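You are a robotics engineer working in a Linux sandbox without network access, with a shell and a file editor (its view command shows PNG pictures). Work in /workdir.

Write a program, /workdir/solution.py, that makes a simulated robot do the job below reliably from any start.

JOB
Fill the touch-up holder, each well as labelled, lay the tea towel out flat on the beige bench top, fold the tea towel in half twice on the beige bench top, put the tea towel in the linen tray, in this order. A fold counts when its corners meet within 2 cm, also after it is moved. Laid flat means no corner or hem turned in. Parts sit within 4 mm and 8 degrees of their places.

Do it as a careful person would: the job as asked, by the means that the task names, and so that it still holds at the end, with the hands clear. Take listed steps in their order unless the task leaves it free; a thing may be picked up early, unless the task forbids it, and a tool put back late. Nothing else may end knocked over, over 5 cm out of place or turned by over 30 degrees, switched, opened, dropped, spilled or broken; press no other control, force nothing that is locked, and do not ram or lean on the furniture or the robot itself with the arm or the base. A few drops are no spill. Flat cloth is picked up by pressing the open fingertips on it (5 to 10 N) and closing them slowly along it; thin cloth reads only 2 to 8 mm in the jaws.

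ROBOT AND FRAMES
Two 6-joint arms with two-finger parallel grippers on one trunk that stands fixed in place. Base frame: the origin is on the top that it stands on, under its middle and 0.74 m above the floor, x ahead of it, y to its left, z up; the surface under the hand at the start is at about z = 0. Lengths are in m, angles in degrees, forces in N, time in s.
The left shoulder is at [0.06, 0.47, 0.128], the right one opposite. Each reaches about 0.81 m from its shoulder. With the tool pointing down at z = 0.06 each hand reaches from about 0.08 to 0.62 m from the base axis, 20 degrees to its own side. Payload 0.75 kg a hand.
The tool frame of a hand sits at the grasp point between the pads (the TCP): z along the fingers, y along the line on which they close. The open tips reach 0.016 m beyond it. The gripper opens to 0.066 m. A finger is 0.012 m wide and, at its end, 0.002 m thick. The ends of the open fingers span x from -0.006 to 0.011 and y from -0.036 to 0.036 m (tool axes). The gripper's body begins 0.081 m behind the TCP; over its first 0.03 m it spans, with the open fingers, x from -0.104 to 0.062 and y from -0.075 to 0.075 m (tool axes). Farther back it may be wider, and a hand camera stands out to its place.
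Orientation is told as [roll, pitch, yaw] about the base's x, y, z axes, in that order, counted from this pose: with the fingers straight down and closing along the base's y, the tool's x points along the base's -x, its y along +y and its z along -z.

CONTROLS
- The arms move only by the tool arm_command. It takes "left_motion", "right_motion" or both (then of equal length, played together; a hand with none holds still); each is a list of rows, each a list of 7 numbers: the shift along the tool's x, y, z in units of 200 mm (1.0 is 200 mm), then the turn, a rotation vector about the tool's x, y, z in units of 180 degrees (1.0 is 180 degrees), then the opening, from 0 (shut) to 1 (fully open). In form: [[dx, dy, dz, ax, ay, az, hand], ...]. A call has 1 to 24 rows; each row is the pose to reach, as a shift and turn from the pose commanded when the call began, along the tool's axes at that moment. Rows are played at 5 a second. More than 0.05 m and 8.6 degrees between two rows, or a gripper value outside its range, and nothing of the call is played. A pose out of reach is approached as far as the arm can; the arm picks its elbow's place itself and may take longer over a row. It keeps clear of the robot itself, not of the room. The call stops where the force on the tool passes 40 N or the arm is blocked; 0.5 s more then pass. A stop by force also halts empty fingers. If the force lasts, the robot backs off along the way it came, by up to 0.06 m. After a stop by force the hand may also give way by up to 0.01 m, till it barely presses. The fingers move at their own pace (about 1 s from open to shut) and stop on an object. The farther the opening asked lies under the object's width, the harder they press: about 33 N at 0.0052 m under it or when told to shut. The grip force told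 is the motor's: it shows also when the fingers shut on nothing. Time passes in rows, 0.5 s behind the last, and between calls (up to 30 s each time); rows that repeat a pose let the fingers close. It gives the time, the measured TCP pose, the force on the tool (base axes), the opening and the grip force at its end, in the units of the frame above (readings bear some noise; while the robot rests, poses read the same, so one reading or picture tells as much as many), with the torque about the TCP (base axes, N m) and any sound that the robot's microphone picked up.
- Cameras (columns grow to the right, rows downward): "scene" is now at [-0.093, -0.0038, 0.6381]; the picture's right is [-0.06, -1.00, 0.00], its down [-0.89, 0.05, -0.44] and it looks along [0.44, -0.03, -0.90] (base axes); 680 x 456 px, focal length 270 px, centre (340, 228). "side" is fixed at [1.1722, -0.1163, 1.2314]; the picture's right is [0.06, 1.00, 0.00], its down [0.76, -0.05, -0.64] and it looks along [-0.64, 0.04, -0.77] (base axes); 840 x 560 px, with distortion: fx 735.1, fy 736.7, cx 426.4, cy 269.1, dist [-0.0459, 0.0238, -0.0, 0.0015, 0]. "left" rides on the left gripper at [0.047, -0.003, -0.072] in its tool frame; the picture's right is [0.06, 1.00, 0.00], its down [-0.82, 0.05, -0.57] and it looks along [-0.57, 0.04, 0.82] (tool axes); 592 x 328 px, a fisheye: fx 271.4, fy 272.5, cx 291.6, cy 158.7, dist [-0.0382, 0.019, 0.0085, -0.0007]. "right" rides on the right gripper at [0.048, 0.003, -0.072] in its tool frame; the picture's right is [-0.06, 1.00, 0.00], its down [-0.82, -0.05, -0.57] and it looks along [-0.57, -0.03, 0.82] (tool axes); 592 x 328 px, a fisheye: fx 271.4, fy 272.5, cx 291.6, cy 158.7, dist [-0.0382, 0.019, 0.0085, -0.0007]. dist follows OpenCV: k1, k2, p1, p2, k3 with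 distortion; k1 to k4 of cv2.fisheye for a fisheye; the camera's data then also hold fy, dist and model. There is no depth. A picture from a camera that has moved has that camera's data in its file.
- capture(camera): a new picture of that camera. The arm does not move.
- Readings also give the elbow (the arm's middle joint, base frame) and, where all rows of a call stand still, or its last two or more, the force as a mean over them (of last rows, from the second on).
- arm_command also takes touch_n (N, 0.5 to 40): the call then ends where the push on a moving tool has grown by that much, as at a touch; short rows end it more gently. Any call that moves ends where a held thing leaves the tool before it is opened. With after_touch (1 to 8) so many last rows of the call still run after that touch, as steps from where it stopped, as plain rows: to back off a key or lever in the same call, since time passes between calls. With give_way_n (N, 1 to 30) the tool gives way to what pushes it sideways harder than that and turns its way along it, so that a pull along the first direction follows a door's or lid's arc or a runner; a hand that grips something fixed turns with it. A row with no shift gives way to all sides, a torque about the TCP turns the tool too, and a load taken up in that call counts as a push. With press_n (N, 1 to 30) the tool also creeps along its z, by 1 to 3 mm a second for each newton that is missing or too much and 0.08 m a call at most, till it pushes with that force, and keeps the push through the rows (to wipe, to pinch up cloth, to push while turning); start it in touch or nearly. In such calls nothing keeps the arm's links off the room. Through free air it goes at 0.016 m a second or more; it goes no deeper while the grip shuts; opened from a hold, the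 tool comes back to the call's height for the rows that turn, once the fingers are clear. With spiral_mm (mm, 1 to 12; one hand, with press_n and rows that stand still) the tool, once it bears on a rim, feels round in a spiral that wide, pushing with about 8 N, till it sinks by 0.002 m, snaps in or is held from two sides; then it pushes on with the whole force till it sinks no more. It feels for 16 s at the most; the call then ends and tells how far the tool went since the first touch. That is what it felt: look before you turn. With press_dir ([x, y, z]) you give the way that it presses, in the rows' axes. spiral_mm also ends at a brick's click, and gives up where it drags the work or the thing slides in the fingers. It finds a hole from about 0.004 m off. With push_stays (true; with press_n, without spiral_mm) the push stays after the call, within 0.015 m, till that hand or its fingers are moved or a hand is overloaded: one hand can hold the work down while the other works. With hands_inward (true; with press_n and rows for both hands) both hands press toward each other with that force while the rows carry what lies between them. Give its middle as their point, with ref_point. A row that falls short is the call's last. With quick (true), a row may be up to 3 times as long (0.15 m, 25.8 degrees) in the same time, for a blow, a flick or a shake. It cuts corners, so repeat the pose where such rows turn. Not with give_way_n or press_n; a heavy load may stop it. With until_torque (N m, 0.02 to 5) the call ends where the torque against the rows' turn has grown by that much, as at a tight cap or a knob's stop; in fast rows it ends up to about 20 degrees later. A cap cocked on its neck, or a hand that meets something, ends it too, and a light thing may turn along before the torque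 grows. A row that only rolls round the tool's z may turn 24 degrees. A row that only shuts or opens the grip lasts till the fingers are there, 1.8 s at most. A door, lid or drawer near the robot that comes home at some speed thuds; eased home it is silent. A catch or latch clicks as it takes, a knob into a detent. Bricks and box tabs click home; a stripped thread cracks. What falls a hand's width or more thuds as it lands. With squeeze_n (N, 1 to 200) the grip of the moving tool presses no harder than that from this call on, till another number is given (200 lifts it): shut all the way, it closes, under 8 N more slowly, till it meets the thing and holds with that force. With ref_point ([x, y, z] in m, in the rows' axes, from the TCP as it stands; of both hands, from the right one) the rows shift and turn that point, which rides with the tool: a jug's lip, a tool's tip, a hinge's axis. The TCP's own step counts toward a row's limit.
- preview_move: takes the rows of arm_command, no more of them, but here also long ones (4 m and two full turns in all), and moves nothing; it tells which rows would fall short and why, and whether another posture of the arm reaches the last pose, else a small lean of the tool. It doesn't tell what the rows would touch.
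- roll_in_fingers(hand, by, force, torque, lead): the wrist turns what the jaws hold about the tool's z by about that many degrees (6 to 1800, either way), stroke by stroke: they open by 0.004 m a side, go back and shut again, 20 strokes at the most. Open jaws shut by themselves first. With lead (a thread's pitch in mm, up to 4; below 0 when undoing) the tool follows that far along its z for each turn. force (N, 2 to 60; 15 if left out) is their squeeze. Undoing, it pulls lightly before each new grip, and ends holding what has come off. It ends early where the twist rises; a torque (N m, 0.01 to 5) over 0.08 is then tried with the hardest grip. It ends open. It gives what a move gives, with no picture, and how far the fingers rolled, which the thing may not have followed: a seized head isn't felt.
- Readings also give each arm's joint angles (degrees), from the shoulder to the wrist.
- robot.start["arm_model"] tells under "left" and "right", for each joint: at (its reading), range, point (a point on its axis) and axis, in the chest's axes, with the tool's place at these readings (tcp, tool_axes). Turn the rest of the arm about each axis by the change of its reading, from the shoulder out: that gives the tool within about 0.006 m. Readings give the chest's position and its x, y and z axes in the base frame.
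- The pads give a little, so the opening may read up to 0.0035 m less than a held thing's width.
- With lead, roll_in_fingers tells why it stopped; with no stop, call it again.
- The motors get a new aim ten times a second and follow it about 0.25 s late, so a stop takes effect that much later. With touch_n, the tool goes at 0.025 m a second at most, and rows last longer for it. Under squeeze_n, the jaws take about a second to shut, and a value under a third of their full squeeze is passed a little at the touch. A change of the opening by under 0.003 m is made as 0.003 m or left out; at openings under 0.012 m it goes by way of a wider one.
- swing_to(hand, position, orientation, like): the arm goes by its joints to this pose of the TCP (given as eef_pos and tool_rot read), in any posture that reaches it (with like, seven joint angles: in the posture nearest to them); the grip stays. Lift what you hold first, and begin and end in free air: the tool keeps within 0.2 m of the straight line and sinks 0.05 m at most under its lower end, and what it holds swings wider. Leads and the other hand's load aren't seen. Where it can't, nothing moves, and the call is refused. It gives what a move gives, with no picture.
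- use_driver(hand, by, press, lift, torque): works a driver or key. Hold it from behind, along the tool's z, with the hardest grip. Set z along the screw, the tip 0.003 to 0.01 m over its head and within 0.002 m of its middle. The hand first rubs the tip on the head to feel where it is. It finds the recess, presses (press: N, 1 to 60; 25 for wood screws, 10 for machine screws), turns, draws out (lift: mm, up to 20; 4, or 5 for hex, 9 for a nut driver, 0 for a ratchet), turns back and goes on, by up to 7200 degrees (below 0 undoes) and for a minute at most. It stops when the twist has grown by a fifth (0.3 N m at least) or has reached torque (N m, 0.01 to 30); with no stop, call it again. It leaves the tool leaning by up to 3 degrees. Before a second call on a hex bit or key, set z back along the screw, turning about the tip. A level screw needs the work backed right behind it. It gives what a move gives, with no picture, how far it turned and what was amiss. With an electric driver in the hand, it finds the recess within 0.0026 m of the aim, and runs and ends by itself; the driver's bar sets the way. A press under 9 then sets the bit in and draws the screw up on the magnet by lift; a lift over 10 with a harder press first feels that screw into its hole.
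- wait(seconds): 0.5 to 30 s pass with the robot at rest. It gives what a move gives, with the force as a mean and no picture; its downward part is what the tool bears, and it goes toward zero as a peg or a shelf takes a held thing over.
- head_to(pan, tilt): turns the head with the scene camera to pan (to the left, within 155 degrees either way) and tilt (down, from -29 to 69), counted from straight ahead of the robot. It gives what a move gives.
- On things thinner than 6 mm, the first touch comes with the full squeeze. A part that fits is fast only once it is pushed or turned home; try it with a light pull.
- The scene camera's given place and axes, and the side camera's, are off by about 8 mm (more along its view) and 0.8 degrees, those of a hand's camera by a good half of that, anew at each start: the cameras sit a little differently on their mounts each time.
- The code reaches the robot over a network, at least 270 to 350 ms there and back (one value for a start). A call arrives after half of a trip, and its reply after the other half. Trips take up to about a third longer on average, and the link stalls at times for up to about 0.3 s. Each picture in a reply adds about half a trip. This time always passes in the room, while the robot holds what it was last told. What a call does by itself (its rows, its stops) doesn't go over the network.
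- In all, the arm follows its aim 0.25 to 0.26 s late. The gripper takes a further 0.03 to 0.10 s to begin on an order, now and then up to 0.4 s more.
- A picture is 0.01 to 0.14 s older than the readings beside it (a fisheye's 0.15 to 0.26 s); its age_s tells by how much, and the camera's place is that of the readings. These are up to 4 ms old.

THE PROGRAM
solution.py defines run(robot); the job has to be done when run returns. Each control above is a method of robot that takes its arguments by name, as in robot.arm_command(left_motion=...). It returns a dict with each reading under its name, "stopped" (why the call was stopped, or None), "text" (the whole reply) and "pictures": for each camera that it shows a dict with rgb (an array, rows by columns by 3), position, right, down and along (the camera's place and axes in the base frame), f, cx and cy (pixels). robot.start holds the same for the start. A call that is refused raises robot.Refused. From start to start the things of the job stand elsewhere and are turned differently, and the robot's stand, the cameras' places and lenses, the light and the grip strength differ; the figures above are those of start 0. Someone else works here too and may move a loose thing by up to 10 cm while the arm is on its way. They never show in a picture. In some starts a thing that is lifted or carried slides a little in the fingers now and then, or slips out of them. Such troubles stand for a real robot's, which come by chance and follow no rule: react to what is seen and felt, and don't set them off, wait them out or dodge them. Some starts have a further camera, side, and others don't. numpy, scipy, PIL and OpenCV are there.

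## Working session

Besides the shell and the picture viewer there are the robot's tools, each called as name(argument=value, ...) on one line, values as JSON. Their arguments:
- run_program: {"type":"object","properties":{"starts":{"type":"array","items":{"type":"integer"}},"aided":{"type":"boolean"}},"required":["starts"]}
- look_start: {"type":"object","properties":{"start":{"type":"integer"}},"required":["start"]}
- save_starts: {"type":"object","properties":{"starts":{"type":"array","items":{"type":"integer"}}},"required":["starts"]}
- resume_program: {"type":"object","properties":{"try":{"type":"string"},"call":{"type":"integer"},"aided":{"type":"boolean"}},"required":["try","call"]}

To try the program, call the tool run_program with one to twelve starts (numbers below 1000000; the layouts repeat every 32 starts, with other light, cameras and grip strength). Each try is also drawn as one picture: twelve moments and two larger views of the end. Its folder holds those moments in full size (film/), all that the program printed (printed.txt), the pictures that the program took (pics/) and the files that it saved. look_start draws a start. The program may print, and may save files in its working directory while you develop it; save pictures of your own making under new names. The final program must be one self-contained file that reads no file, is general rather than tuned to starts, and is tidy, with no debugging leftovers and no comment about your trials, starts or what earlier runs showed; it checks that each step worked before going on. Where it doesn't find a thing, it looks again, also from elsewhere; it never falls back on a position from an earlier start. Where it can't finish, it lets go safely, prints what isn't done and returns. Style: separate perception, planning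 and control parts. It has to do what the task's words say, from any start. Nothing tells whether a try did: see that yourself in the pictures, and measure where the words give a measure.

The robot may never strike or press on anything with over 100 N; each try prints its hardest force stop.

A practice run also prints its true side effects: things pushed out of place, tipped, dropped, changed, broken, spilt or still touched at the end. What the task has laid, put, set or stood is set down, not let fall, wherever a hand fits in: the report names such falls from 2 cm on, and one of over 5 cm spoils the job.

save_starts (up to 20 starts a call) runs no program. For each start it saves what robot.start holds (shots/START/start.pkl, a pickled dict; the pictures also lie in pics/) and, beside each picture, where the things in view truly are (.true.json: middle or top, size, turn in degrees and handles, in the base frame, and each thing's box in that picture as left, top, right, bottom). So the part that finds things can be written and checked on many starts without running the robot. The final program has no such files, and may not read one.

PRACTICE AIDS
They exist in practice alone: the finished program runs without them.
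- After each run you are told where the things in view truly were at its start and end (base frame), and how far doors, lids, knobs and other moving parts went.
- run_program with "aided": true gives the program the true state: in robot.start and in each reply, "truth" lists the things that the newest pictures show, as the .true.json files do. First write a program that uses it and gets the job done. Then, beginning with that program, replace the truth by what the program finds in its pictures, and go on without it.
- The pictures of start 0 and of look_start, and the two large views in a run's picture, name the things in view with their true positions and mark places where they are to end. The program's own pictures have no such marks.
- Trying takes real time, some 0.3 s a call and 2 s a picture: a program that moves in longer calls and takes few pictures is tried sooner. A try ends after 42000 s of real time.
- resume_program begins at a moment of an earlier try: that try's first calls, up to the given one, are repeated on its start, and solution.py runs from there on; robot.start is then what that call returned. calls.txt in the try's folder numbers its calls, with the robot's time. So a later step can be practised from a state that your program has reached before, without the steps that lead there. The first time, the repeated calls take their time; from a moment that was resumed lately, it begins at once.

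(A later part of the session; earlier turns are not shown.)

```bash
cd /workdir; cat src/52_towel.py
```

```text
# ======================================================================================
# The job: keeping the towel and the tray in sight
# ======================================================================================

STRIP_SIZE, STRIP_TOLERANCE = np.array([[0.436, 0.147], [0.010, 0.009]])
PACKET_SIZE, PACKET_TOLERANCE = np.array([[0.217, 0.153], [0.009, 0.012]])
SPREAD_IN_TRAY = np.array([0.013, 0.005])
TIP_DISTANCE = 0.2
LEFTWARD, FORWARD = np.array([0.0, 1.0]), np.array([1.0, 0.0])
def corners(): return np.array(DEV.get('truth', {}).get('tea towel', {}).get('own_corners', np.zeros((4, 3))))  # dev
def tell(name):  # dev
    if 'truth' not in DEV or 'tea towel' not in DEV['truth']: return log(name)  # dev
    c = corners(); D = length(c[:, None] - c) * 1000; t = DEV['truth']['tea towel']  # dev
    log(name, 'TRUE', (c * 1000).round().astype(int).tolist(), '01 %.0f 32 %.0f 03 %.0f 12 %.0f 02 %.0f 13 %.0f' % (D[0, 1], D[3, 2], D[0, 3], D[1, 2], D[0, 2], D[1, 3]), 'open', t['lies_open'], 'top', t['top_z'])  # dev
def off(p): c = corners(); i = length(c[:, :2] - p[:2]).argmin(); return 'corner %d off %s z %.0f' % (i, ((p[:2] - c[i, :2]) * 1000).round(), c[i, 2] * 1000)  # dev
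def side_shot(rig, name):  # dev
    if 'truth' not in DEV or DEV.get('noside'): return  # dev
    try: show(name + '_side', rig.capture('side').rgb[60:500, 130:680])  # dev
    except Trouble: DEV['noside'] = True; rig.capture('scene')  # dev
    tell(name)  # dev


class Watch:
    """Takes the pictures in which the towel and the tray are found."""

    BENCH = Chart((0.0, -0.72), (0.66, 0.52), 0.002)

    def __init__(self, rig, stock, hands):
        self.rig, self.stock, self.hands = rig, stock, hands
        self.tray_error = np.zeros(3)

    def without_holder(self, view):
        block(view, holder_parts(self.stock.holder), margin=4)
        self.stock.hide_seated(view)
        return view

    def survey(self):
        """The towel from the head camera, after noting where the holder and the tray now are."""
        for pan in (0.0, -12.0, 12.0):
            if pan:
                self.rig.call("head_to", pan=pan, tilt=HEAD_TILT_DEGREES)
            view = self.rig.overview(bare_bench=False)
            self.stock.survey(view)
            self.note_tray(view)
            cloth = Cloth(self.without_holder(view), self.BENCH)
            dump('survey', dict(view=view_state(view), colour=view.colour.astype(np.float16), truth=corners()))  # dev
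            if self.hands.room and cloth.area > 0.01:
                return cloth
        raise Trouble("the towel or the tray was not found")

    def note_tray(self, view):
        tray = find_tray(view, self.stock.bench)
        if tray is not None:
            self.set_tray(moved(tray, -self.tray_error))

    def set_tray(self, tray):
        self.hands.room = Room(self.stock.arms, self.stock.holder, tray, self.stock.bench[0])

    def measure_tray(self, arm):
        """Finds the tray with a hand's camera, which is more exact than the head's."""
        rough = self.hands.room.tray
        view = self.view_from(arm, at(rough.p, TRAY_HEIGHT), heading(rough.R[:, 1]), 0.36)
        tray = find_tray(view, self.stock.bench, rough.p[:2], 0.03)
        if tray is not None:
            log('  tray by hand', ((tray.p - rough.p) * 1000).round(), 'true', DEV.get('truth', {}).get('tray', {}).get('top'), tray.p)  # dev
            self.tray_error = self.tray_error + rough.p - tray.p
            self.set_tray(tray)

    def view_from(self, arm, point, yaw, distance):
        """A picture of a point from above, with the hand at a yaw or half a turn from it."""
        pose = plan_look(arm.kinematics, self.hands.room, point, yaw, distance)
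        if pose is None:
            raise Trouble(f"the {arm.side} hand cannot get a view")
        self.hands.go_to(arm, pose, FULL_GAP)
        return self.view_here(arm)

    def view_here(self, arm):
        return self.without_holder(self.rig.look(arm, bare_bench=False))

    def tip_closely(self, arm, tip, yaw):
        """A tip of the towel as a hand's camera shows it."""
        view = self.view_from(arm, at(tip.p, 0.0), yaw, TIP_DISTANCE)
        cloth = Cloth(view, Chart.around(tip.p, 0.1, 0.001))
        seen = cloth.tip_near(tip.p, -tip.inward, 0.035) or cloth.tip_near(tip.p, -tip.inward, 0.06)
        show('tip_' + arm.side, draw_cloth(cloth, [seen] if seen else [], marks=[tip.p] + list(corners())))  # dev
        if seen is None or seen.angle > 2.9:
            raise Trouble("the towel's corner is not where it was")
        log('  tip', arm.side, seen.p, 'angle %.0f' % np.degrees(seen.angle), off(seen.p), 'head', off(tip.p))  # dev
        return seen

    def drape_from(self, arm, top, height, aside, pause):
        self.hands.go_to(arm, plan_level_look(arm.kinematics, self.hands.room, at(top, height), aside), FULL_GAP)
        if pause:
            self.rig.call("wait", seconds=pause)
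        drape = Drape(self.without_holder(self.rig.glance(arm, bare_bench=False)), top)
        if not len(drape.rays):
            raise Trouble("the hanging towel does not show")
        return drape

    def dangle(self, arm, top):
        """The lowest corner of the towel under a point once it has stopped swinging, seen from its height; or None."""
        def plausible(dangle):
            return length((dangle.tip - top)[:2]) < 0.13 and 0.15 < top[2] - dangle.tip[2] < 0.54

        height, drapes, found = 0.22, [], []
        for count, aside in enumerate((-0.06, 0.06, -0.04, 0.02, -0.09, 0.09)):
            drape = self.drape_from(arm, top, height, aside, pause=0 if count else 4)
            log('   drape eye', drape.eye, 'height %.3f true %.3f' % (drape.height(), corners()[:, 2].min()))  # dev
            if -0.016 < drape.height() - drape.eye[2] < 0.036:
                found += filter(plausible, (lowest_corner(other, drape) for other in drapes
                                            if length((other.eye - drape.eye)[:2]) > 0.055))
                drapes.append(drape)
            best = min(found, key=lambda dangle: dangle.doubt, default=None)
            if best and best.doubt < 0.004 + 0.004 * count:
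                log('  LOWEST', best.tip, 'doubt %.0f' % (best.doubt * 1000), 'slant', ((best.middle - best.tip) * 1000).round(), 'true', (min(corners() - best.tip, key=length) * 1000).round(), 'heights', corners()[:, 2])  # dev
                return best
            height = np.clip(height + min(each.height() for each in [drape] + drapes) - drape.eye[2] - 0.01, 0.17, 0.54)
        return None

    def corners_of(self, slab):
        """The corners of the open towel, in the slab's order, as the hand on that side sees them; blunt if missing."""
        tips = {}
        for arm, end in zip(self.rig.arms, (1, -1)):
            inward = -end * slab.along
            view = self.view_from(arm, at(slab.place(end, 0) + 0.05 * inward, 0.0), heading(inward), 0.25)
            for side in (1, -1):
                place = slab.place(end, side)
                cloth = Cloth(view, Chart.around(place, 0.1, 0.001))
                diagonal = unit(inward - side * left_of(slab.along))
                tips[end, side] = cloth.corner_near(place, diagonal) or Tip(place, diagonal, np.pi)
                tip = tips[end, side]  # dev
                show('corner%d%d' % (end, side), draw_cloth(cloth, [tip], marks=corners())); log('  corner', end, side, off(tip.p), 'angle %.0f' % np.degrees(tip.angle))  # dev
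        return [tips[shares] for shares in CORNER_SHARES]

    def from_above(self, arm, slab, distance, z):
        """A folded piece in one picture of a hand's camera."""
        view = self.view_from(arm, at(slab.centre, z), heading(left_of(slab.along)), distance)
        dump('above', dict(view=view_state(view), colour=view.colour.astype(np.float16), z=z, slab=tuple(slab), truth=corners()))  # dev
        return Cloth(view, Chart.around(slab.centre, slab.size[0] / 2 + 0.05, 0.001), z)

    def line_at(self, arm, place, inward):
        """Where the plaid's white line nearest to a place meets the hem under a hovering hand, if it shows."""
        cloth = Cloth(self.view_here(arm), Chart.around(place, 0.08, 0.0005))
        found = cloth.line_at_hem(place, inward)
        show('line_' + arm.side, draw_cloth(cloth, marks=[place] + ([] if found is None else [found])))  # dev
        log('  line', arm.side, None if found is None else (np.array([(found - place) @ left_of(inward), (found - place) @ inward]) * 1000).round(1))  # dev
        if cloth.distance_to(np.array([place + 0.02 * inward]))[0] > 0.005:
            raise Trouble("the towel is not where it was")
        return found if found is not None and length(found - place) < 0.02 else place

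    def beside_line(self, arm, inward):
        """How far left of the nearest white line the middle of two pressing fingertips is, looking inward; or None."""
        tip = arm.tip
        cloth = Cloth(self.view_here(arm), Chart.around(tip[:2], 0.07, 0.0005), tip[2])
        found = cloth.white_line(tip[:2], inward, (-0.01, 0.04))
        show('astride_' + arm.side, draw_cloth(cloth, marks=[tip] + ([found[0], found[0] + 0.04 * found[1]] if found else []))); dump('astride', dict(view=view_state(DEV['view']), colour=DEV['view'].colour.astype(np.float16), tip=tip, inward=inward, truth=corners()))  # dev
        return found and (tip[:2] - found[0]) @ left_of(found[1])

    def halves_differ(self, arm, inward):
        """By how much the towel reaches farther to one side of a pinch in a short hem than to the other."""
        cloth = Cloth(self.view_here(arm), Chart.around(arm.tip[:2], 0.18, 0.0015))
        reaches = [cloth.reach(arm.tip[:2], side * left_of(inward), inward) for side in (1, -1)]
        show('halves_' + arm.side, draw_cloth(cloth, marks=[arm.tip, *corners()])); log('  HALVES', arm.side, reaches); dump('halves', dict(view=view_state(DEV['view']), colour=DEV['view'].colour.astype(np.float16), tip=arm.tip, inward=inward, truth=corners()))  # dev
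        return 0.0 if None in reaches else abs(reaches[0] - reaches[1])


# ======================================================================================
# The job: laying the towel flat
# ======================================================================================

Pinch = namedtuple("Pinch", "inset gap press")


class Spreading:
    """Opens the crumpled towel and lays it out by a long hem."""

    EAR_PINCHES = [Pinch(0.030, 0.050, 7), Pinch(0.036, 0.058, 8), Pinch(0.042, 0.064, 9)]
    CORNER_PINCHES = [Pinch(0.035, 0.050, 6), Pinch(0.039, 0.058, 7.5), Pinch(0.044, 0.064, 9)]

    def __init__(self, rig, hands, watch):
        self.rig, self.hands, self.watch = rig, hands, watch
        self.openings = self.lays = 0
        self.took_far = False

    def advance(self, cloth, hems):
        """Lays the towel out anew by the best of these hems while that still helps, or else opens it up.

        A pleat stays in the hem that was held, so the other hem is preferred.
        """
        repeat = 0.015 if cloth.area > 0.11 else 0.1
        hems = sorted(filter(self.can_take, hems), key=lambda hem: hem.fault + repeat * (hem.far == self.took_far))
        log('  hems', [(round(h.fault, 3), 1 if h.far else -1, off(h.left.p), off(h.right.p)) for h in hems])  # dev
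        if hems and self.lays < (6 if cloth.area > 0.095 else 3):
            self.lays += 1
            self.lay_out(hems[0])
        else:
            arm, tip = self.first_tip(cloth)
            self.take(arm, tip, exactly=False)
            self.open_up(arm)

    def lay_out(self, hem):
        """Takes a long hem by its corners, lifts it till the towel hangs free, and lays that down the same side up."""
        hands, self.took_far = self.hands, hem.far
        for arm, tip in zip(self.rig.arms, (hem.left, hem.right)):
            self.take(arm, tip, exactly=True)
        hands.carry_pair(plan_hem_lift(hands.room, hands.both(), hem.far), speed=0.15, rest=2)
        hands.pull_taut(0.005, 0.42, ease=0.005)
        side_shot(self.rig, 'hem')  # dev
        if hem.far:
            self.lay_down(plan_lay_away(hands.room, hands.both()))
        else:
            self.draw_onto_bench(np.array([0.2, hands.room.lane]))
        DEV['n'] += 1; DEV['leans'] = [(45, 38, 30, 20), (28, 20)][(DEV['n'] + int(hands.room.far_edge * 1e5)) % 2]; log('RELEASE', DEV['leans'][0])  # dev
        away = FORWARD if hem.far else -FORWARD
        hands.spill_corners({arm: plan_release(hands.room, Hand(arm.kinematics, arm.pose), unit(away + side * LEFTWARD))
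                             for arm, side in zip(self.rig.arms, (1, -1))})

    def draw_onto_bench(self, end):
        hands = self.hands
        hands.carry_pair(plan_overhang(hands.room, hands.both()), speed=0.15, rest=3)
        self.lay_down(plan_draw(hands.room, hands.both(), end))

    def lay_down(self, routes):
        self.hands.lay(dict(zip(self.rig.arms, routes)))
        side_shot(self.rig, 'laid')  # dev

    # Taking hold

    def pinch_pose(self, arm, tip, pinch, exactly):
        """Exactly: closing along the corner's middle line, which leaves it flat; else across the tip."""
        across, slack = (tip.inward, 30) if exactly else (left_of(tip.inward), 90)
        spot = at(tip.p + pinch.inset * tip.inward, 0.0)
        return plan_pinch(arm.kinematics, self.hands.room, spot, across, pinch.gap, slack,
                          self.hands.hand(self.rig.other(arm)))

    def can_take(self, hem):
        return all(self.pinch_pose(arm, tip, self.CORNER_PINCHES[0], True)
                   for arm, tip in zip(self.rig.arms, (hem.left, hem.right)))

    def take(self, arm, tip, exactly):
        """Pinches the towel at a tip, deeper and harder at each try."""
        hands = self.hands
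        for pinch in self.CORNER_PINCHES if exactly else self.EAR_PINCHES:
            pose = self.pinch_pose(arm, tip, pinch, exactly)
            if pose and plan_look(arm.kinematics, hands.room, at(tip.p, 0.0), yaw_of(pose.R), TIP_DISTANCE):
                tip = self.watch.tip_closely(arm, tip, yaw_of(pose.R))
                pose = self.pinch_pose(arm, tip, pinch, exactly)
            if pose is None:
                raise Trouble("the towel's corner is out of reach")
            hands.go_to(arm, moved(pose, HOVER * UP), pinch.gap)
            hands.touch(arm, pose)
            if exactly:
                hands.level(arm, pinch.press)
            hands.gather([arm], pinch.press)
            hands.rise([arm], 0.03)
            log('  TAKE', arm.side, pinch, 'gap', arm.gap, 'lean %.0f' % np.degrees(np.arccos(-pose.R[2, 2])))  # dev
            if arm.gap > EMPTY_GAP:
                return
        raise Trouble("the towel's corner could not be pinched")

    # Opening up

    def open_up(self, arm):
        """Passes the towel that a hand holds to and fro by its lowest corner, and lays it down by a diagonal."""
        hands = self.hands
        self.lays, self.took_far = 0, False
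< truncated lines 269-297 >
...(holder))}, speed=0.2)
        for _ in range(4):
            dangle = self.watch.dangle(taker, holder.tip)
            hands.check_carried([holder], None)
            side_shot(self.rig, 'hang')  # dev
            if dangle and hands.catch(taker, dangle):
                side_shot(self.rig, 'caught'); log('  CAUGHT', taker.side, taker.gap, 'span %.3f' % length(holder.tip - taker.pose.p), 'corner in tool', (min(corners() - taker.pose.p, key=length) @ taker.pose.R * 1000).round(), 'holder', (length(corners() - holder.tip) * 1000).round())  # dev
                return length(holder.tip - taker.pose.p)
            log('  MISSED')  # dev
            hands.carry({holder: [tool_at(tip_of(holder.aim), holder.aim.R @ about_z(0.8))]}, speed=0.2)
        raise Trouble("the hanging towel's corner could not be taken")

    def drop_end(self, arm):
        """One of the two raised hands lets go and makes way."""
        self.rig.grip([arm], FULL_GAP, rows=4)
        self.rig.move(arm, moved(arm.aim, at(-0.08 * arm.kinematics.mirror * LEFTWARD, 0.02)), speed=0.1)


# ======================================================================================
# The job: folding the towel and putting it in the tray
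# ======================================================================================

class Folding:
    """Folds by lifting the fold's line, so that the two halves hang together, and laying them down."""

    def __init__(self, rig, hands, watch):
        self.rig, self.hands, self.watch = rig, hands, watch
        self.rumpled = False
        self.rejections = 0

    def plan(self, fold, *ends):
        return plan_fold([arm.kinematics for arm in self.rig.arms], self.hands.room, fold, np.array(ends))

    def press_astride(self, fold, arm, goal, inward, offset):
        """Presses the open fingers down at a pose, and anew till their middle is by an offset left of the white line.

        Each touch drags the line along a little, which the next one allows for.
        """
        aside, pose, lines = at(left_of(inward), 0.0), goal, []
        for allowed in fold.tolerance * np.array([1.0, 1.0, 1.2, 1.6, np.inf]):
            self.hands.touch(arm, pose)
            self.hands.level(arm, fold.press)
            beside, astray = self.watch.beside_line(arm, inward), arm.tip - tip_of(goal)
            miss = astray @ aside if beside is None else beside - offset
            log('  ASTRIDE', arm.side, beside and round(beside * 1000, 1), 'want %.1f' % (offset * 1000), 'by joints', (astray @ np.column_stack([aside, at(inward, 0)]) * 1000).round(1))  # dev
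            if abs(miss) < allowed:
                return
            lines.append(astray @ aside - miss)
            drag = np.clip(lines[-1] - lines[-2:][0], -0.003, 0.003)
            pose = moved(pose, (0.8 * drag - miss) * aside - 0.5 * (astray[:2] @ inward) * at(inward, 0.0))
            self.hands.rise([arm], HOVER)

    def pinch_line(self, fold, plan):
        """Pinches both ends of a fold's line together, so that the halves slide up to it squarely."""
        hands, arms, inwards = self.hands, self.rig.arms, unit(plan.ends[::-1] - plan.ends)
        for arm, pose in zip(arms, plan.pinches):
            hands.go_to(arm, moved(pose, HOVER * UP), fold.gap)
        line = [self.watch.line_at(*each) for each in zip(arms, plan.ends, inwards)]
        offset = np.clip((plan.ends - line).mean(axis=0) @ left_of(inwards[0]), -fold.off_line, fold.off_line)
        log('  CENTRE beside line %.1f' % ((plan.ends - line).mean(axis=0) @ left_of(inwards[0]) * 1000), 'gap', fold.gap)  # dev
        for arm, pose, end, inward, side in zip(arms, plan.pinches, plan.ends, inwards, (1, -1)):
            place = self.watch.line_at(arm, end, inward) + side * offset * left_of(inward)
            self.press_astride(fold, arm, moved(pose, at(place - end, 0.0)), inward, side * offset)
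        hands.gather(arms, fold.press, fold.gathered, fold.lead)
        if fold.gathered:
            hands.shut_on_ridge(arms)
            for arm in arms: show('p_shut_' + arm.side, self.rig.capture(arm.side).rgb)  # dev
        side_shot(self.rig, 'pinched'); log('  SHUT', [arm.gap for arm in arms], 'dist', (length(corners() - arms[0].tip) * 1000).round())  # dev
        missed = any(arm.gap < least_gap for arm, least_gap in zip(arms, fold.least_gaps))
        if missed or (fold is FIRST_FOLD and max(map(self.watch.halves_differ, arms, inwards)) > 0.018):
            self.rig.grip(arms, fold.gap, rows=12, press_n=fold.press)
            hands.rise(arms, 0.05)
            self.rumpled = True
            raise Trouble("the fold's line was not pinched evenly and through all layers")
        pinched = {arm: arm.pose for arm in arms}
        hands.rise(arms, HOVER)
        return pinched

    def fold(self, fold, plan):
        def routes(frames):
            return {arm: [compose(frame, hold) for frame in frames] for arm, hold in holds.items()}

        hands, arms = self.hands, self.rig.arms
        pinched = self.pinch_line(fold, plan)
        middle = np.mean([tip_of(pose)[:2] for pose in pinched.values()], axis=0)
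        holds = {arm: relative(Pose(at(middle, plan.base.p[2]), plan.base.R), pinched[arm]) for arm in arms}
        hands.carry(routes(plan.lift), 0.1, rest=3)
        hands.pull_taut(0.003, length(plan.ends[0] - plan.ends[1]) + 0.01)
        side_shot(self.rig, 'fold_hang'); log('   tips', [a.tip for a in arms], 'from left tip', (length(corners() - arms[0].tip) * 1000).round())  # dev
        holds = {arm: relative(plan.lift[-1], arm.aim) for arm in arms}
        hands.carry(routes(plan.overhang), 0.1, rest=3)
        side_shot(self.rig, 'fold_out'); log('   tips', [a.tip for a in arms])  # dev
        hands.lay(routes(plan.lay))
        side_shot(self.rig, 'fold_down')  # dev
        for arm in arms:
            hands.slip_off(arm, 0.03 * at(unit((arm.tip - self.rig.other(arm).tip)[:2]), 0.0))

    def turn_strip(self, slab):
        """Slides the once-folded towel to where the second fold is made, and draws it to its full length."""
        now, goal = slab.facing(LEFTWARD - FORWARD).pose(), place_for_second_fold(self.hands.room)
        contacts = {self.rig.left: np.array([0.15, -0.02]), self.rig.right: np.array([-0.16, -0.03])}
        stretch = (0.05 + max(STRIP_SIZE[0] - slab.size[0], 0.0)) / 0.31
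        self.hands.slide({arm: plan_slide(arm.kinematics, now, goal, contact, stretch)
                          for arm, contact in contacts.items()}, 2)
        self.rumpled = False

    def judge(self, slab, size, tolerance):
        """The slab if it has this size, or else None; each rejection allows more for the camera's own error."""
        if (np.abs(slab.size - size) < tolerance + 0.002 * self.rejections).all():
            return slab
        log('REJECT')  # dev
        self.rejections += 1
        return None

    def inspect_strip(self, rough):
        """The once-folded towel's outline if its halves lie on each other, or else None."""
        cloth = self.watch.from_above(self.rig.left, rough, 0.28, 0.005)
        if cloth.area < 0.02:
            return None
        slab = cloth.slab().facing(FORWARD)
        show('strip', draw_cloth(cloth, slab=slab, marks=corners())); tell('strip'); log('  size', (slab.size * 1000).round(), 'shortfall %.0f' % (slab.shortfall * 1000), 'turn %.1f' % np.degrees(wrap(heading(slab.along), np.pi)), slab.centre)  # dev
        return self.judge(slab, STRIP_SIZE, STRIP_TOLERANCE)

    def inspect_packet(self, rough, in_tray):
        """The twice-folded towel's outline if its layers lie on each other, or else None."""
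        cloth = self.watch.from_above(self.rig.right, rough, 0.30, in_tray * TRAY_FLOOR + 0.008)
        if cloth.area < 0.01:
            return None
        slab = cloth.slab().facing(FORWARD)
        show('packet', draw_cloth(cloth, slab=slab, marks=corners())); tell('packet'); log('  size', (slab.size * 1000).round(), 'shortfall %.0f' % (slab.shortfall * 1000), 'turn %.1f' % np.degrees(heading(slab.along)), slab.centre)  # dev
        return self.judge(slab, PACKET_SIZE + in_tray * SPREAD_IN_TRAY, PACKET_TOLERANCE + in_tray * 0.004)

    def put_in_tray(self, slab):
        """Scoops the packet up by its fold and lays it in the tray, or first slides it to where that can be done."""
        hands, arm = self.hands, self.rig.right
        outward = -slab.along
        scoop = plan_scoop(arm.kinematics, hands.room, slab.place(-1, 0) + 0.005 * left_of(slab.along), outward)
        if scoop is None:
            goal = flat_pose((0.27 + PACKET_SIZE[0] / 2, hands.room.lane - 0.06), heading(slab.along))
            hands.slide({arm: plan_slide(arm.kinematics, slab.pose(), goal, np.zeros(2))}, 3)
            return
        self.watch.measure_tray(arm)
        hands.scoop(arm, scoop)
        log('  scooped', arm.gap)  # dev
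        if arm.gap < 0.003:
            hands.slip_off(arm)
            raise Trouble("the folded towel was not taken by all its layers")
        hold = hands.hand(arm)._replace(pose=arm.pose)
        hands.carry({arm: in_steps([arm.aim] + plan_carry(hold, hands.room.tray, outward)[0])}, 0.1, rest=3)
        side_shot(self.rig, 'carry')  # dev
        self.watch.note_tray(self.rig.overview(bare_bench=False))
        _, beyond, lay = plan_carry(hold, hands.room.tray, outward)
        hands.carry({arm: in_steps([arm.aim, beyond])}, 0.12, rest=4)
        hands.lay({arm: lay})
        side_shot(self.rig, 'in_tray')  # dev
        hands.slip_off(arm)


# ======================================================================================
# The job as a whole
# ======================================================================================

TOWEL_STEPS = ["laying the towel flat and folding it", "folding the towel again", "putting the towel in the tray"]


class TowelJob:
    """Looks how far the towel has got, takes the next step, and starts over if the folds are spoilt."""

    STEPS = 45

    def __init__(self, rig, stock):
        self.rig, self.hands = rig, ClothHands(rig)
        self.watch = Watch(rig, stock, self.hands)
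        self.spreading = Spreading(rig, self.hands, self.watch)
        self.folding = Folding(rig, self.hands, self.watch)
        self.folds = self.second_tries = 0

    def run(self):
        holder = None
        for _ in range(self.STEPS):
            if DEV['t'] > DEV.get('cap', 1e9) + 300 * self.folds: raise Trouble('cap')  # dev
            try:
                if holder:
                    self.folds = 0
                    self.spreading.open_up(holder)
                self.hands.clear_away()
                if self.step(self.watch.survey()):
                    return self.hands.clear_away()
                holder = None
            except Dangling as dangling:
                log('TROUBLE', dangling); side_shot(self.rig, 'trouble')  # dev
                holder = dangling.arm
            except Trouble:
                log('TROUBLE', sys.exc_info()[1]); side_shot(self.rig, 'trouble')  # dev
                holder = None
                self.let_go()
        raise Trouble("no tries are left")

    def undone(self):
        return TOWEL_STEPS[self.folds:]

    def let_go(self):
        with contextlib.suppress(Trouble):
            self.hands.give_up_hold()

    def withdraw(self):
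        """Lets go of the towel and takes the hands to the sides."""
        self.let_go()
        with contextlib.suppress(Trouble):
            self.hands.clear_away()

    def step(self, cloth):
        """Takes one step; true if the job is found done."""
        slab = cloth.slab()
        show('survey', draw_cloth(cloth, cloth.tips(), slab)); tell('STEP folds %d' % self.folds); log('  head size', (slab.size * 1000).round(), 'shortfall %.0f' % (slab.shortfall * 1000), 'area %.3f' % cloth.area, slab.centre, 'lane %.3f' % self.hands.room.lane)  # dev
        if (np.abs(slab.size - [TOWEL_SIZE, STRIP_SIZE, PACKET_SIZE][self.folds]) > 0.035).any():
            self.folds = 0
            self.spreading.advance(cloth, long_hems(cloth))
        elif self.folds == 0:
            self.fold_if_flat(cloth, slab)
        elif self.folds == 1:
            self.fold_again(slab)
        else:
            return self.stow(slab)
        return False

    def fold_if_flat(self, cloth, rough):
        hems = long_hems(cloth)
        if abs(rough.along[1]) < 0.9 or (rough.shortfall > 0.045 and len({hem.far for hem in hems}) == 2):
            return self.spreading.advance(cloth, hems)
        near_left, near_right, far_right, far_left = tips = self.watch.corners_of(rough.facing(LEFTWARD))
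        tell('inspect')  # dev
        ends = (near_left.p + far_left.p) / 2, (near_right.p + far_right.p) / 2
        plan = self.folding.plan(FIRST_FOLD, *ends) if lies_flat(tips) else None
        if plan is None:
            self.hands.park(*self.rig.arms)
            hems += [hem_between(left, right, rough.centre, -1.0) for left, right in (tips[:2], tips[:1:-1])
                     if max(left.angle, right.angle) < np.pi]
            self.spreading.advance(cloth, hems)
        else:
            self.folding.fold(FIRST_FOLD, plan)
            self.folds, self.second_tries = 1, 0

    def fold_again(self, rough):
        if self.second_tries == 3:
            self.folds = 0
            return
        if abs(rough.along[0]) < 0.97 or self.folding.rumpled:
            return self.folding.turn_strip(rough)
        self.second_tries += 1
        slab = self.folding.inspect_strip(rough)
        plan = slab and self.folding.plan(SECOND_FOLD, slab.place(0, 1), slab.place(0, -1))
        if slab is None:
            self.folds = 0
        elif plan is None:
            self.folding.turn_strip(slab)
        else:
            self.folding.fold(SECOND_FOLD, plan)
            self.folds = 2

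    def stow(self, rough):
        in_tray = self.hands.room.in_tray(rough.centre)
        slab = self.folding.inspect_packet(rough, in_tray)
        if slab is None or (in_tray and not self.hands.room.in_tray(slab.corners()).all()):
            self.folds = 0
        elif in_tray:
            return True
        else:
            self.folding.put_in_tray(slab)
        return False


def run(robot):
    rig, stage = Rig(robot), None
    try:
        stage = Filling(rig, *set_up(rig))
        dump('cal', dict(arms=[(a.kinematics.joint_errors, tuple(a.mount)) for a in rig.arms], head_mount=tuple(rig.head_mount), holder=tuple(stage.stock.holder), bench=stage.stock.bench))  # dev
        stage.run()
        log('FILLED')  # dev
        stage = TowelJob(rig, stage.stock)
        stage.run()
        log('DONE'); side_shot(rig, 'end')  # dev
        print("Done: the holder is filled, and the towel lies folded twice in the tray.")
    except Trouble as trouble:
        if stage:
            stage.withdraw()
        undone = stage.undone() if stage else ["filling the holder"] + TOWEL_STEPS
        print(f"Stopped, as {trouble}. Not done: {', '.join(undone)}.")
```

```bash
cd /workdir; python3 dev/tl.py '098*' | cut -c1-900
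```

```text
098_start61 F@388 
   [233 388] f0 open 0.21: H Er2.6 C.284 C.445 laid 
   [293 528] f0 open 0.59: H1 Tl2.2 Tr3.1 laid 
   [340 614] f0 open 0.86: H-1,1,1 Tl2.2 Tr2.4 laid 
   [393 718] f0 open 0.98: [19 9 15 17 ][110 114 116 111 ] SHUT [0.0026, 0.0024] dist [435. 432. 128. 116.] 
   [452 815] f1 open 0.52: 
   [471 857] f1 open 0.5: strip 01 9 32 4 03 428 12 424 02 430 13 422 strip 01 9 32 2 03 434 12 427 02 434 13 427 strip 01 8 32 2 03 432 12 427 02 432 13 427 strip 01 8 32 18 03 414 12 394 02 399 13 409 strip 01 6 32 19 03 434 12 416 02 418 13 432 strip 01 5 32 14 03 426 12 412 02 414 13 424 strip 01 5 32 13 03 435 12 423 02 424 13 434 strip 01 6 32 8 03 430 12 421 02 423 13 428 strip 01 9 32 1 03 432 12 427 02 433 13 426 strip 01 13 32 4 03 434 12 421 02 431 13 424 strip 01 19 32 3 03 433 12 416 02 431 13 418
098_start62 !the sanding paste pot is not where it was  F@404 
   [247 404] f0 open 0.22: H Er5.1 C.347 C.417 laid 
   [313 531] f0 open 0.53: H1 Tl2.7 Tr2.0 laid 
   [362 616] f0 open 0.72: H-1,1 Tl2.0 Tr2.3 laid 
   [408 706] f0 open 0.88: H1,-1 Tl2.3 Tr2.0 laid 
   [458 793] f0 open 0.95: [14 16 20 72 ][100 116 116 121 ] H-1,1,-1,1,1 Tl2.3 Tr2.0 laid 
   [510 899] f0 open 0.98: [20 18 9 12 ][111 112 115 94 ] SHUT [0.0023, 0.0023] dist [433. 428. 123. 129.] 
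   [569 993] f1 open 0.52: 
   [588 1035] f1 open 0.51: strip 01 3 32 3 03 429 12 429 02 427 13 431 strip 01 3 32 4 03 431 12 430 02 428 13 433 strip 01 2 32 3 03 432 12 429 02 428 13 432 strip 01 6 32 5 03 432 12 433 02 427 13 438 strip 01 5 32 5 03 430 12 430 02 425 13 435 strip 01 4 32 5 03 432 12 430 02 427 13 435 strip 01 3 32 4 03 430 12 428 02 426 13 432 strip 01 4 32 3 03 423 12 423 02 420 13 426 strip 01 5 32 2 03 403 12 405 02 401 13 407 strip 01 3 32 3 03 432 12 432 02 429 13 435
098_start63 !the swab tube is not where it was {'name': !the swab tube is not where it was {'name': !the swab tube is not where it was {'name': !the swab tube is not where it was {'name': !the swab tube is not where it was {'name': !the swab tube is not where it was {'name': !the swab tube is not where it was {'name': !the swab tube is not where it was {'name': !the swab tube is not where it was {'name': !the swab tube is not where it was {'name': !the swab tube is not where it was {'name': !the swab tube is not where it was {'name':
098_start64 F@370 
   [237 370] f0 open 0.22: H Er3.7 C.307 C.430 laid 
   [299 492] f0 open 0.57: H1 Tl3.7 Tr2.0 laid 
   [346 578] f0 open 0.79: H-1,1 Tl2.4 Tr2.4 laid 
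   [393 668] f0 open 0.92: [47 13 18 51 ][144 123 121 104 ] H1,-1,-1 Tl2.4 Tr2.4 laid 
   [442 759] f0 open 0.98: [14 8 21 15 ][109 114 112 114 ] SHUT [0.0024, 0.0024] dist [435. 431. 124. 128.] 
   [502 852] f1 open 0.51: 
   [521 892] f1 open 0.5: strip 01 5 32 4 03 424 12 427 02 426 13 425 strip 01 9 32 4 03 427 12 433 02 426 13 434 strip 01 9 32 4 03 413 12 421 02 414 13 420 strip 01 6 32 4 03 430 12 434 02 431 13 433 strip 01 4 32 5 03 430 12 431 02 431 13 431 strip 01 4 32 5 03 431 12 433 02 432 13 432 strip 01 4 32 5 03 433 12 436 02 434 13 435 strip 01 4 32 4 03 432 12 436 02 433 13 435 strip 01 6 32 5 03 431 12 431 02 430 13 432 strip 01 4 32 4 03 426 12 428 02 426 13 428 strip 01 6 32 4 03 428 12 431 02 430 13 429
098_start65 F@366 
   [230 366] f0 open 0.22: H Er3.6 C.329 C.427 laid 
   [290 486] f0 open 0.52: H1,1,-1,-1 Tl11.6 Tr2.0 laid 
   [340 574] f0 open 0.63: H-1,1,1 Tl2.3 Tr2.3 laid 
   [390 677] f0 open 0.61: H1 Tl2.3 Tr2.6 laid 
   [438 764] f0 open 0.85: [13 45 28 35 ][102 110 112 116 ] H-1,1,-1,1 Tl2.3 Tr2.3 laid 
   [494 877] f0 open 0.97: [53 5 18 16 ][100 161 108 143 ] H1,-1,1 Tl2.3 Tr2.6 laid 
   [547 980] f0 open 0.97: [50 20 17 13 ][107 152 105 107 ] H1,-1,-1,1,-1 Tl2.6 Tr2.6 laid 
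   [608 1100] f0 open 0.91: [49 38 29 18 ][104 151 142 113 ] H-1,1,-1,-1,1 Er2.0 C.381 C.417 laid 
   [680 1244] f0 open 0.55: [-10 39 -13 43 ][154 102 180 180 ] H-1,1 Tl3.3 Tr2.3 laid 
   [733 1354] f0 open 0.59: H1,1 Tl3.3 Tr2.3 laid
098_start66 F@383 
   [237 383] f0 open 0.22: H Er3.0 C.304 miss C.456 laid 
   [312 558] f0 open 0.59: H1 Tl3.2 Tr2.4 laid 
   [358 642] f0 open 0.7: [13 19 46 79 ][180 103 123 129 ] H1,1 Tl3.0 Tr3.0 laid 
   [414 753] f0 open 0.79: H-1,1 Tl2.2 Tr2.4 laid 
   [465 858] f0 open 0.99: [19 17 9 5 ][ 99 105 102 100 ] SHUT [0.0024, 0.0024] dist [438. 431. 122. 129.] 
   [527 960] f1 open 0.51: 
   [546 1001] f1 open 0.5: strip 01 9 32 4 03 428 12 427 02 428 13 427 strip 01 2 32 5 03 434 12 432 02 433 13 433 strip 01 2 32 4 03 434 12 431 02 433 13 432 strip 01 2 32 4 03 432 12 429 02 431 13 430 strip 01 3 32 5 03 429 12 425 02 427 13 427 strip 01 2 32 4 03 403 12 400 02 401 13 402 strip 01 11 32 4 03 415 12 424 02 415 13 424 strip 01 16 32 9 03 390 12 410 02 397 13 403 !the towel is not where it was strip 01 16 32 9 03 402 12 421 02 409 13 415
098_start67 !the arm was stopped on its way {'name': 'p F@428 
   [251 428] f0 open 0.2: H Er3.0 C.364 C.365 miss C.415 laid 
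   [352 632] f0 open 0.56: H1 Tl2.4 Tr2.7 laid 
   [398 728] f0 open 0.96: [10 41 22 10 ][ 99 117 133 114 ] H-1,1,-1,1 Tl2.4 Tr2.4 laid 
   [452 848] f0 open 0.97: [46 43 9 17 ][119 158 111 107 ] H1,-1,1,-1,-1 Tl2.4 Tr2.4 laid 
   [501 945] f0 open 0.99: [25 18 22 13 ][106 149 115 117 ] H-1,1,1,-1 Tl2.4 Tr2.2 laid 
   [560 1080] f0 open 0.96: H1,-1 Tl2.4 Tr2.4 laid 
   [605 1168] f0 open 0.98: [22 17 20 34 ][ 98 146 105 122 ] H-1,1,-1,1 Tl2.4 Tr2.7 laid 
   [663 1299] f0 open 0.97: H1,-1 Er0.0 Er2.7 C.363 C.409 laid
098_start68 F@364 
   [230 364] f0 open 0.25: H Er3.4 C.341 C.435 laid 
   [296 491] f0 open 0.58: [-20 31 -33 32 ][136 119 180 180 ] H-1,1,1 Tl4.2 Tr2.6 laid 
   [351 610] f0 open 0.58: [-14 41 -20 40 ][142 118 180 180 ] H-1,1,1 Tl3.1 Tr2.2 laid 
   [405 733] f0 open 0.58: H1 Tl3.9 Tr2.3 laid 
   [451 821] f0 open 0.65: [59 25 58 22 ][180 116 113 131 ] H1,1 El2.9 C.369 C.411 laid 
   [519 959] f0 open 0.59: H1 Tl2.3 Tr3.6 laid 
   [566 1045] f0 open 0.88: H-1,1 Tl2.7 Tr3.0 laid 
   [613 1143] f0 open 1.0: [15 8 11 11 ][109 110 112 109 ] SHUT [0.0031, 0.0025] dist [429. 433. 130. 120.] 
   [674 1245] f1 open 0.52: 
   [693 1287] f1 open 0.5: strip 01 3 32 5 03 431 12 426 02 427 13 429 strip 01 5 32 10 03 427 12 416 02 417 13 425 strip 01 4 32 9 03 431 12 422 02 422 13 431 strip 01 3 32 9 03 422 12 413 02 413 13 422 strip 01 13 32 13 03 431 12 409 02 419 13 421
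098_start69 F@406 
   [245 406] f0 open 0.24: H Er8.4 C.354 C.439 laid 
   [305 531] f0 open 0.59: H1 Tl3.3 Tr3.3 laid 
   [347 610] f0 open 0.73: H-1,1,1 Tl2.7 Tr2.7 laid 
   [393 705] f0 open 0.85: H1,-1 Tl2.4 Tr0.0 Tr2.7 laid 
   [452 817] f0 open 0.98: [ 6 15 19 12 ][ 97 107 114 112 ] SHUT [0.0027, 0.0027] dist [429. 428. 124. 123.] 
   [510 910] f1 open 0.52: 
   [529 950] f1 open 0.5: strip 01 3 32 10 03 423 12 431 02 429 13 425 strip 01 3 32 12 03 424 12 436 02 434 13 426 strip 01 2 32 10 03 425 12 435 02 433 13 427 strip 01 3 32 11 03 425 12 435 02 433 13 426 strip 01 2 32 11 03 423 12 432 02 431 13 424 strip 01 2 32 12 03 422 12 432 02 431 13 423 strip 01 2 32 11 03 425 12 433 02 433 13 425 strip 01 2 32 10 03 426 12 433 02 433 13 426 strip 01 2 32 11 03 423 12 432 02 431 13 424 strip 01 4 32 11 03 422 12 432 02 430 13 425
098_start70 F@386 
   [238 386] f0 open 0.25: H Er3.2 C.324 C.442 laid 
   [304 517] f0 open 0.58: H1 Tl3.4 Tr2.5 laid 
   [355 613] f0 open 0.74: [ 22 32 46 116 ][133 96 104 126 ] H-1,1,1,1,1,1 Tl3.1 Tr2.5 laid 
   [417 748] f0 open 1.0: [27 14 9 5 ][ 90 118 109 93 ] H1,-1,1,-1,-1 Tl2.2 Tr2.3 laid 
   [471 859] f0 open 0.97: [13 19 24 10 ][ 92 103 108 89 ] SHUT [0.0025, 0.0025] dist [429. 437. 128. 117.] 
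   [566 1003] f1 open 0.51: 
   [585 1045] f1 open 0.5: strip 01 6 32 5 03 419 12 425 02 421 13 423 strip 01 6 32 5 03 423 12 429 02 426 13 426 strip 01 7 32 5 03 424 12 430 02 427 13 427 strip 01 24 32 5 03 401 12 423 02 403 13 421 strip 01 22 32 5 03 412 12 434 02 416 13 430 strip 01 24 32 5 03 408 12 429 02 409 13 427 strip 01 22 32 6 03 410 12 430 02 412 13 428 strip 01 20 32 9 03 423 12 432 02 415 13 440 strip 01 24 32 6 03 423 12 436 02 418 13 441
098_start71 F@369 
   [228 369] f0 open 0.26: H Er8.8 C.299 C.431 laid 
   [289 492] f0 open 0.58: H1 Tl3.5 Tr2.5 laid 
   [332 570] f0 open 0.79: H-1,1 Tl0.0 Tl3.6 Tr2.5 laid 
   [390 692] f0 open 0.88: H1,-1 Tl2.5 Tr2.4 laid 
   [436 775] f0 open 0.98: [ 6 12 19 17 ][101 99 114 106 ] SHUT [0.0026, 0.0026] dist [428. 431. 125. 123.] 
   [496 872] f1 open 0.51: 
   [515 914] f1 open 0.5: strip 01 5 32 7 03 422 12 431 02 427 13 426 strip 01 5 32 8 03 422 12 431 02 428 13 425 strip 01 5 32 8 03 428 12 437 02 434 13 431 strip 01 6 32 8 03 426 12 435 02 432 13 429 strip 01 13 32 7 03 425 12 437 02 427 13 435 strip 01 13 32 8 03 421 12 436 02 425 13 432 strip 01 18 32 10 03 411 12 436 02 419 13 428 strip 01 32 32 3 03 418 12 432 02 417 13 433 strip 01 36 32 4 03 404 12 425 02 405 13 424 strip 01 37 32 5 03 367 12 398 02 371 13 394 strip 01 37 32 5 03 384 12 413 02 387 13 410
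098_start72 !the arm was stopped on its way {'name': 'c !the cleaner bottle is not where it was {'n !the cleaner bottle is not where it was {'n !the cleaner bottle is not where it was {'n !the cleaner bottle is not where it was {'n !the cleaner bottle is not where it was {'n !the cleaner bottle is not where it was {'n !the cleaner bottle is not where it was {'n !the cleaner bottle is not where it was {'n !the cleaner bottle is not where it was {'n !the cleaner bottle is not where it was {'n !the cleaner bottle is not where it was {'n
```

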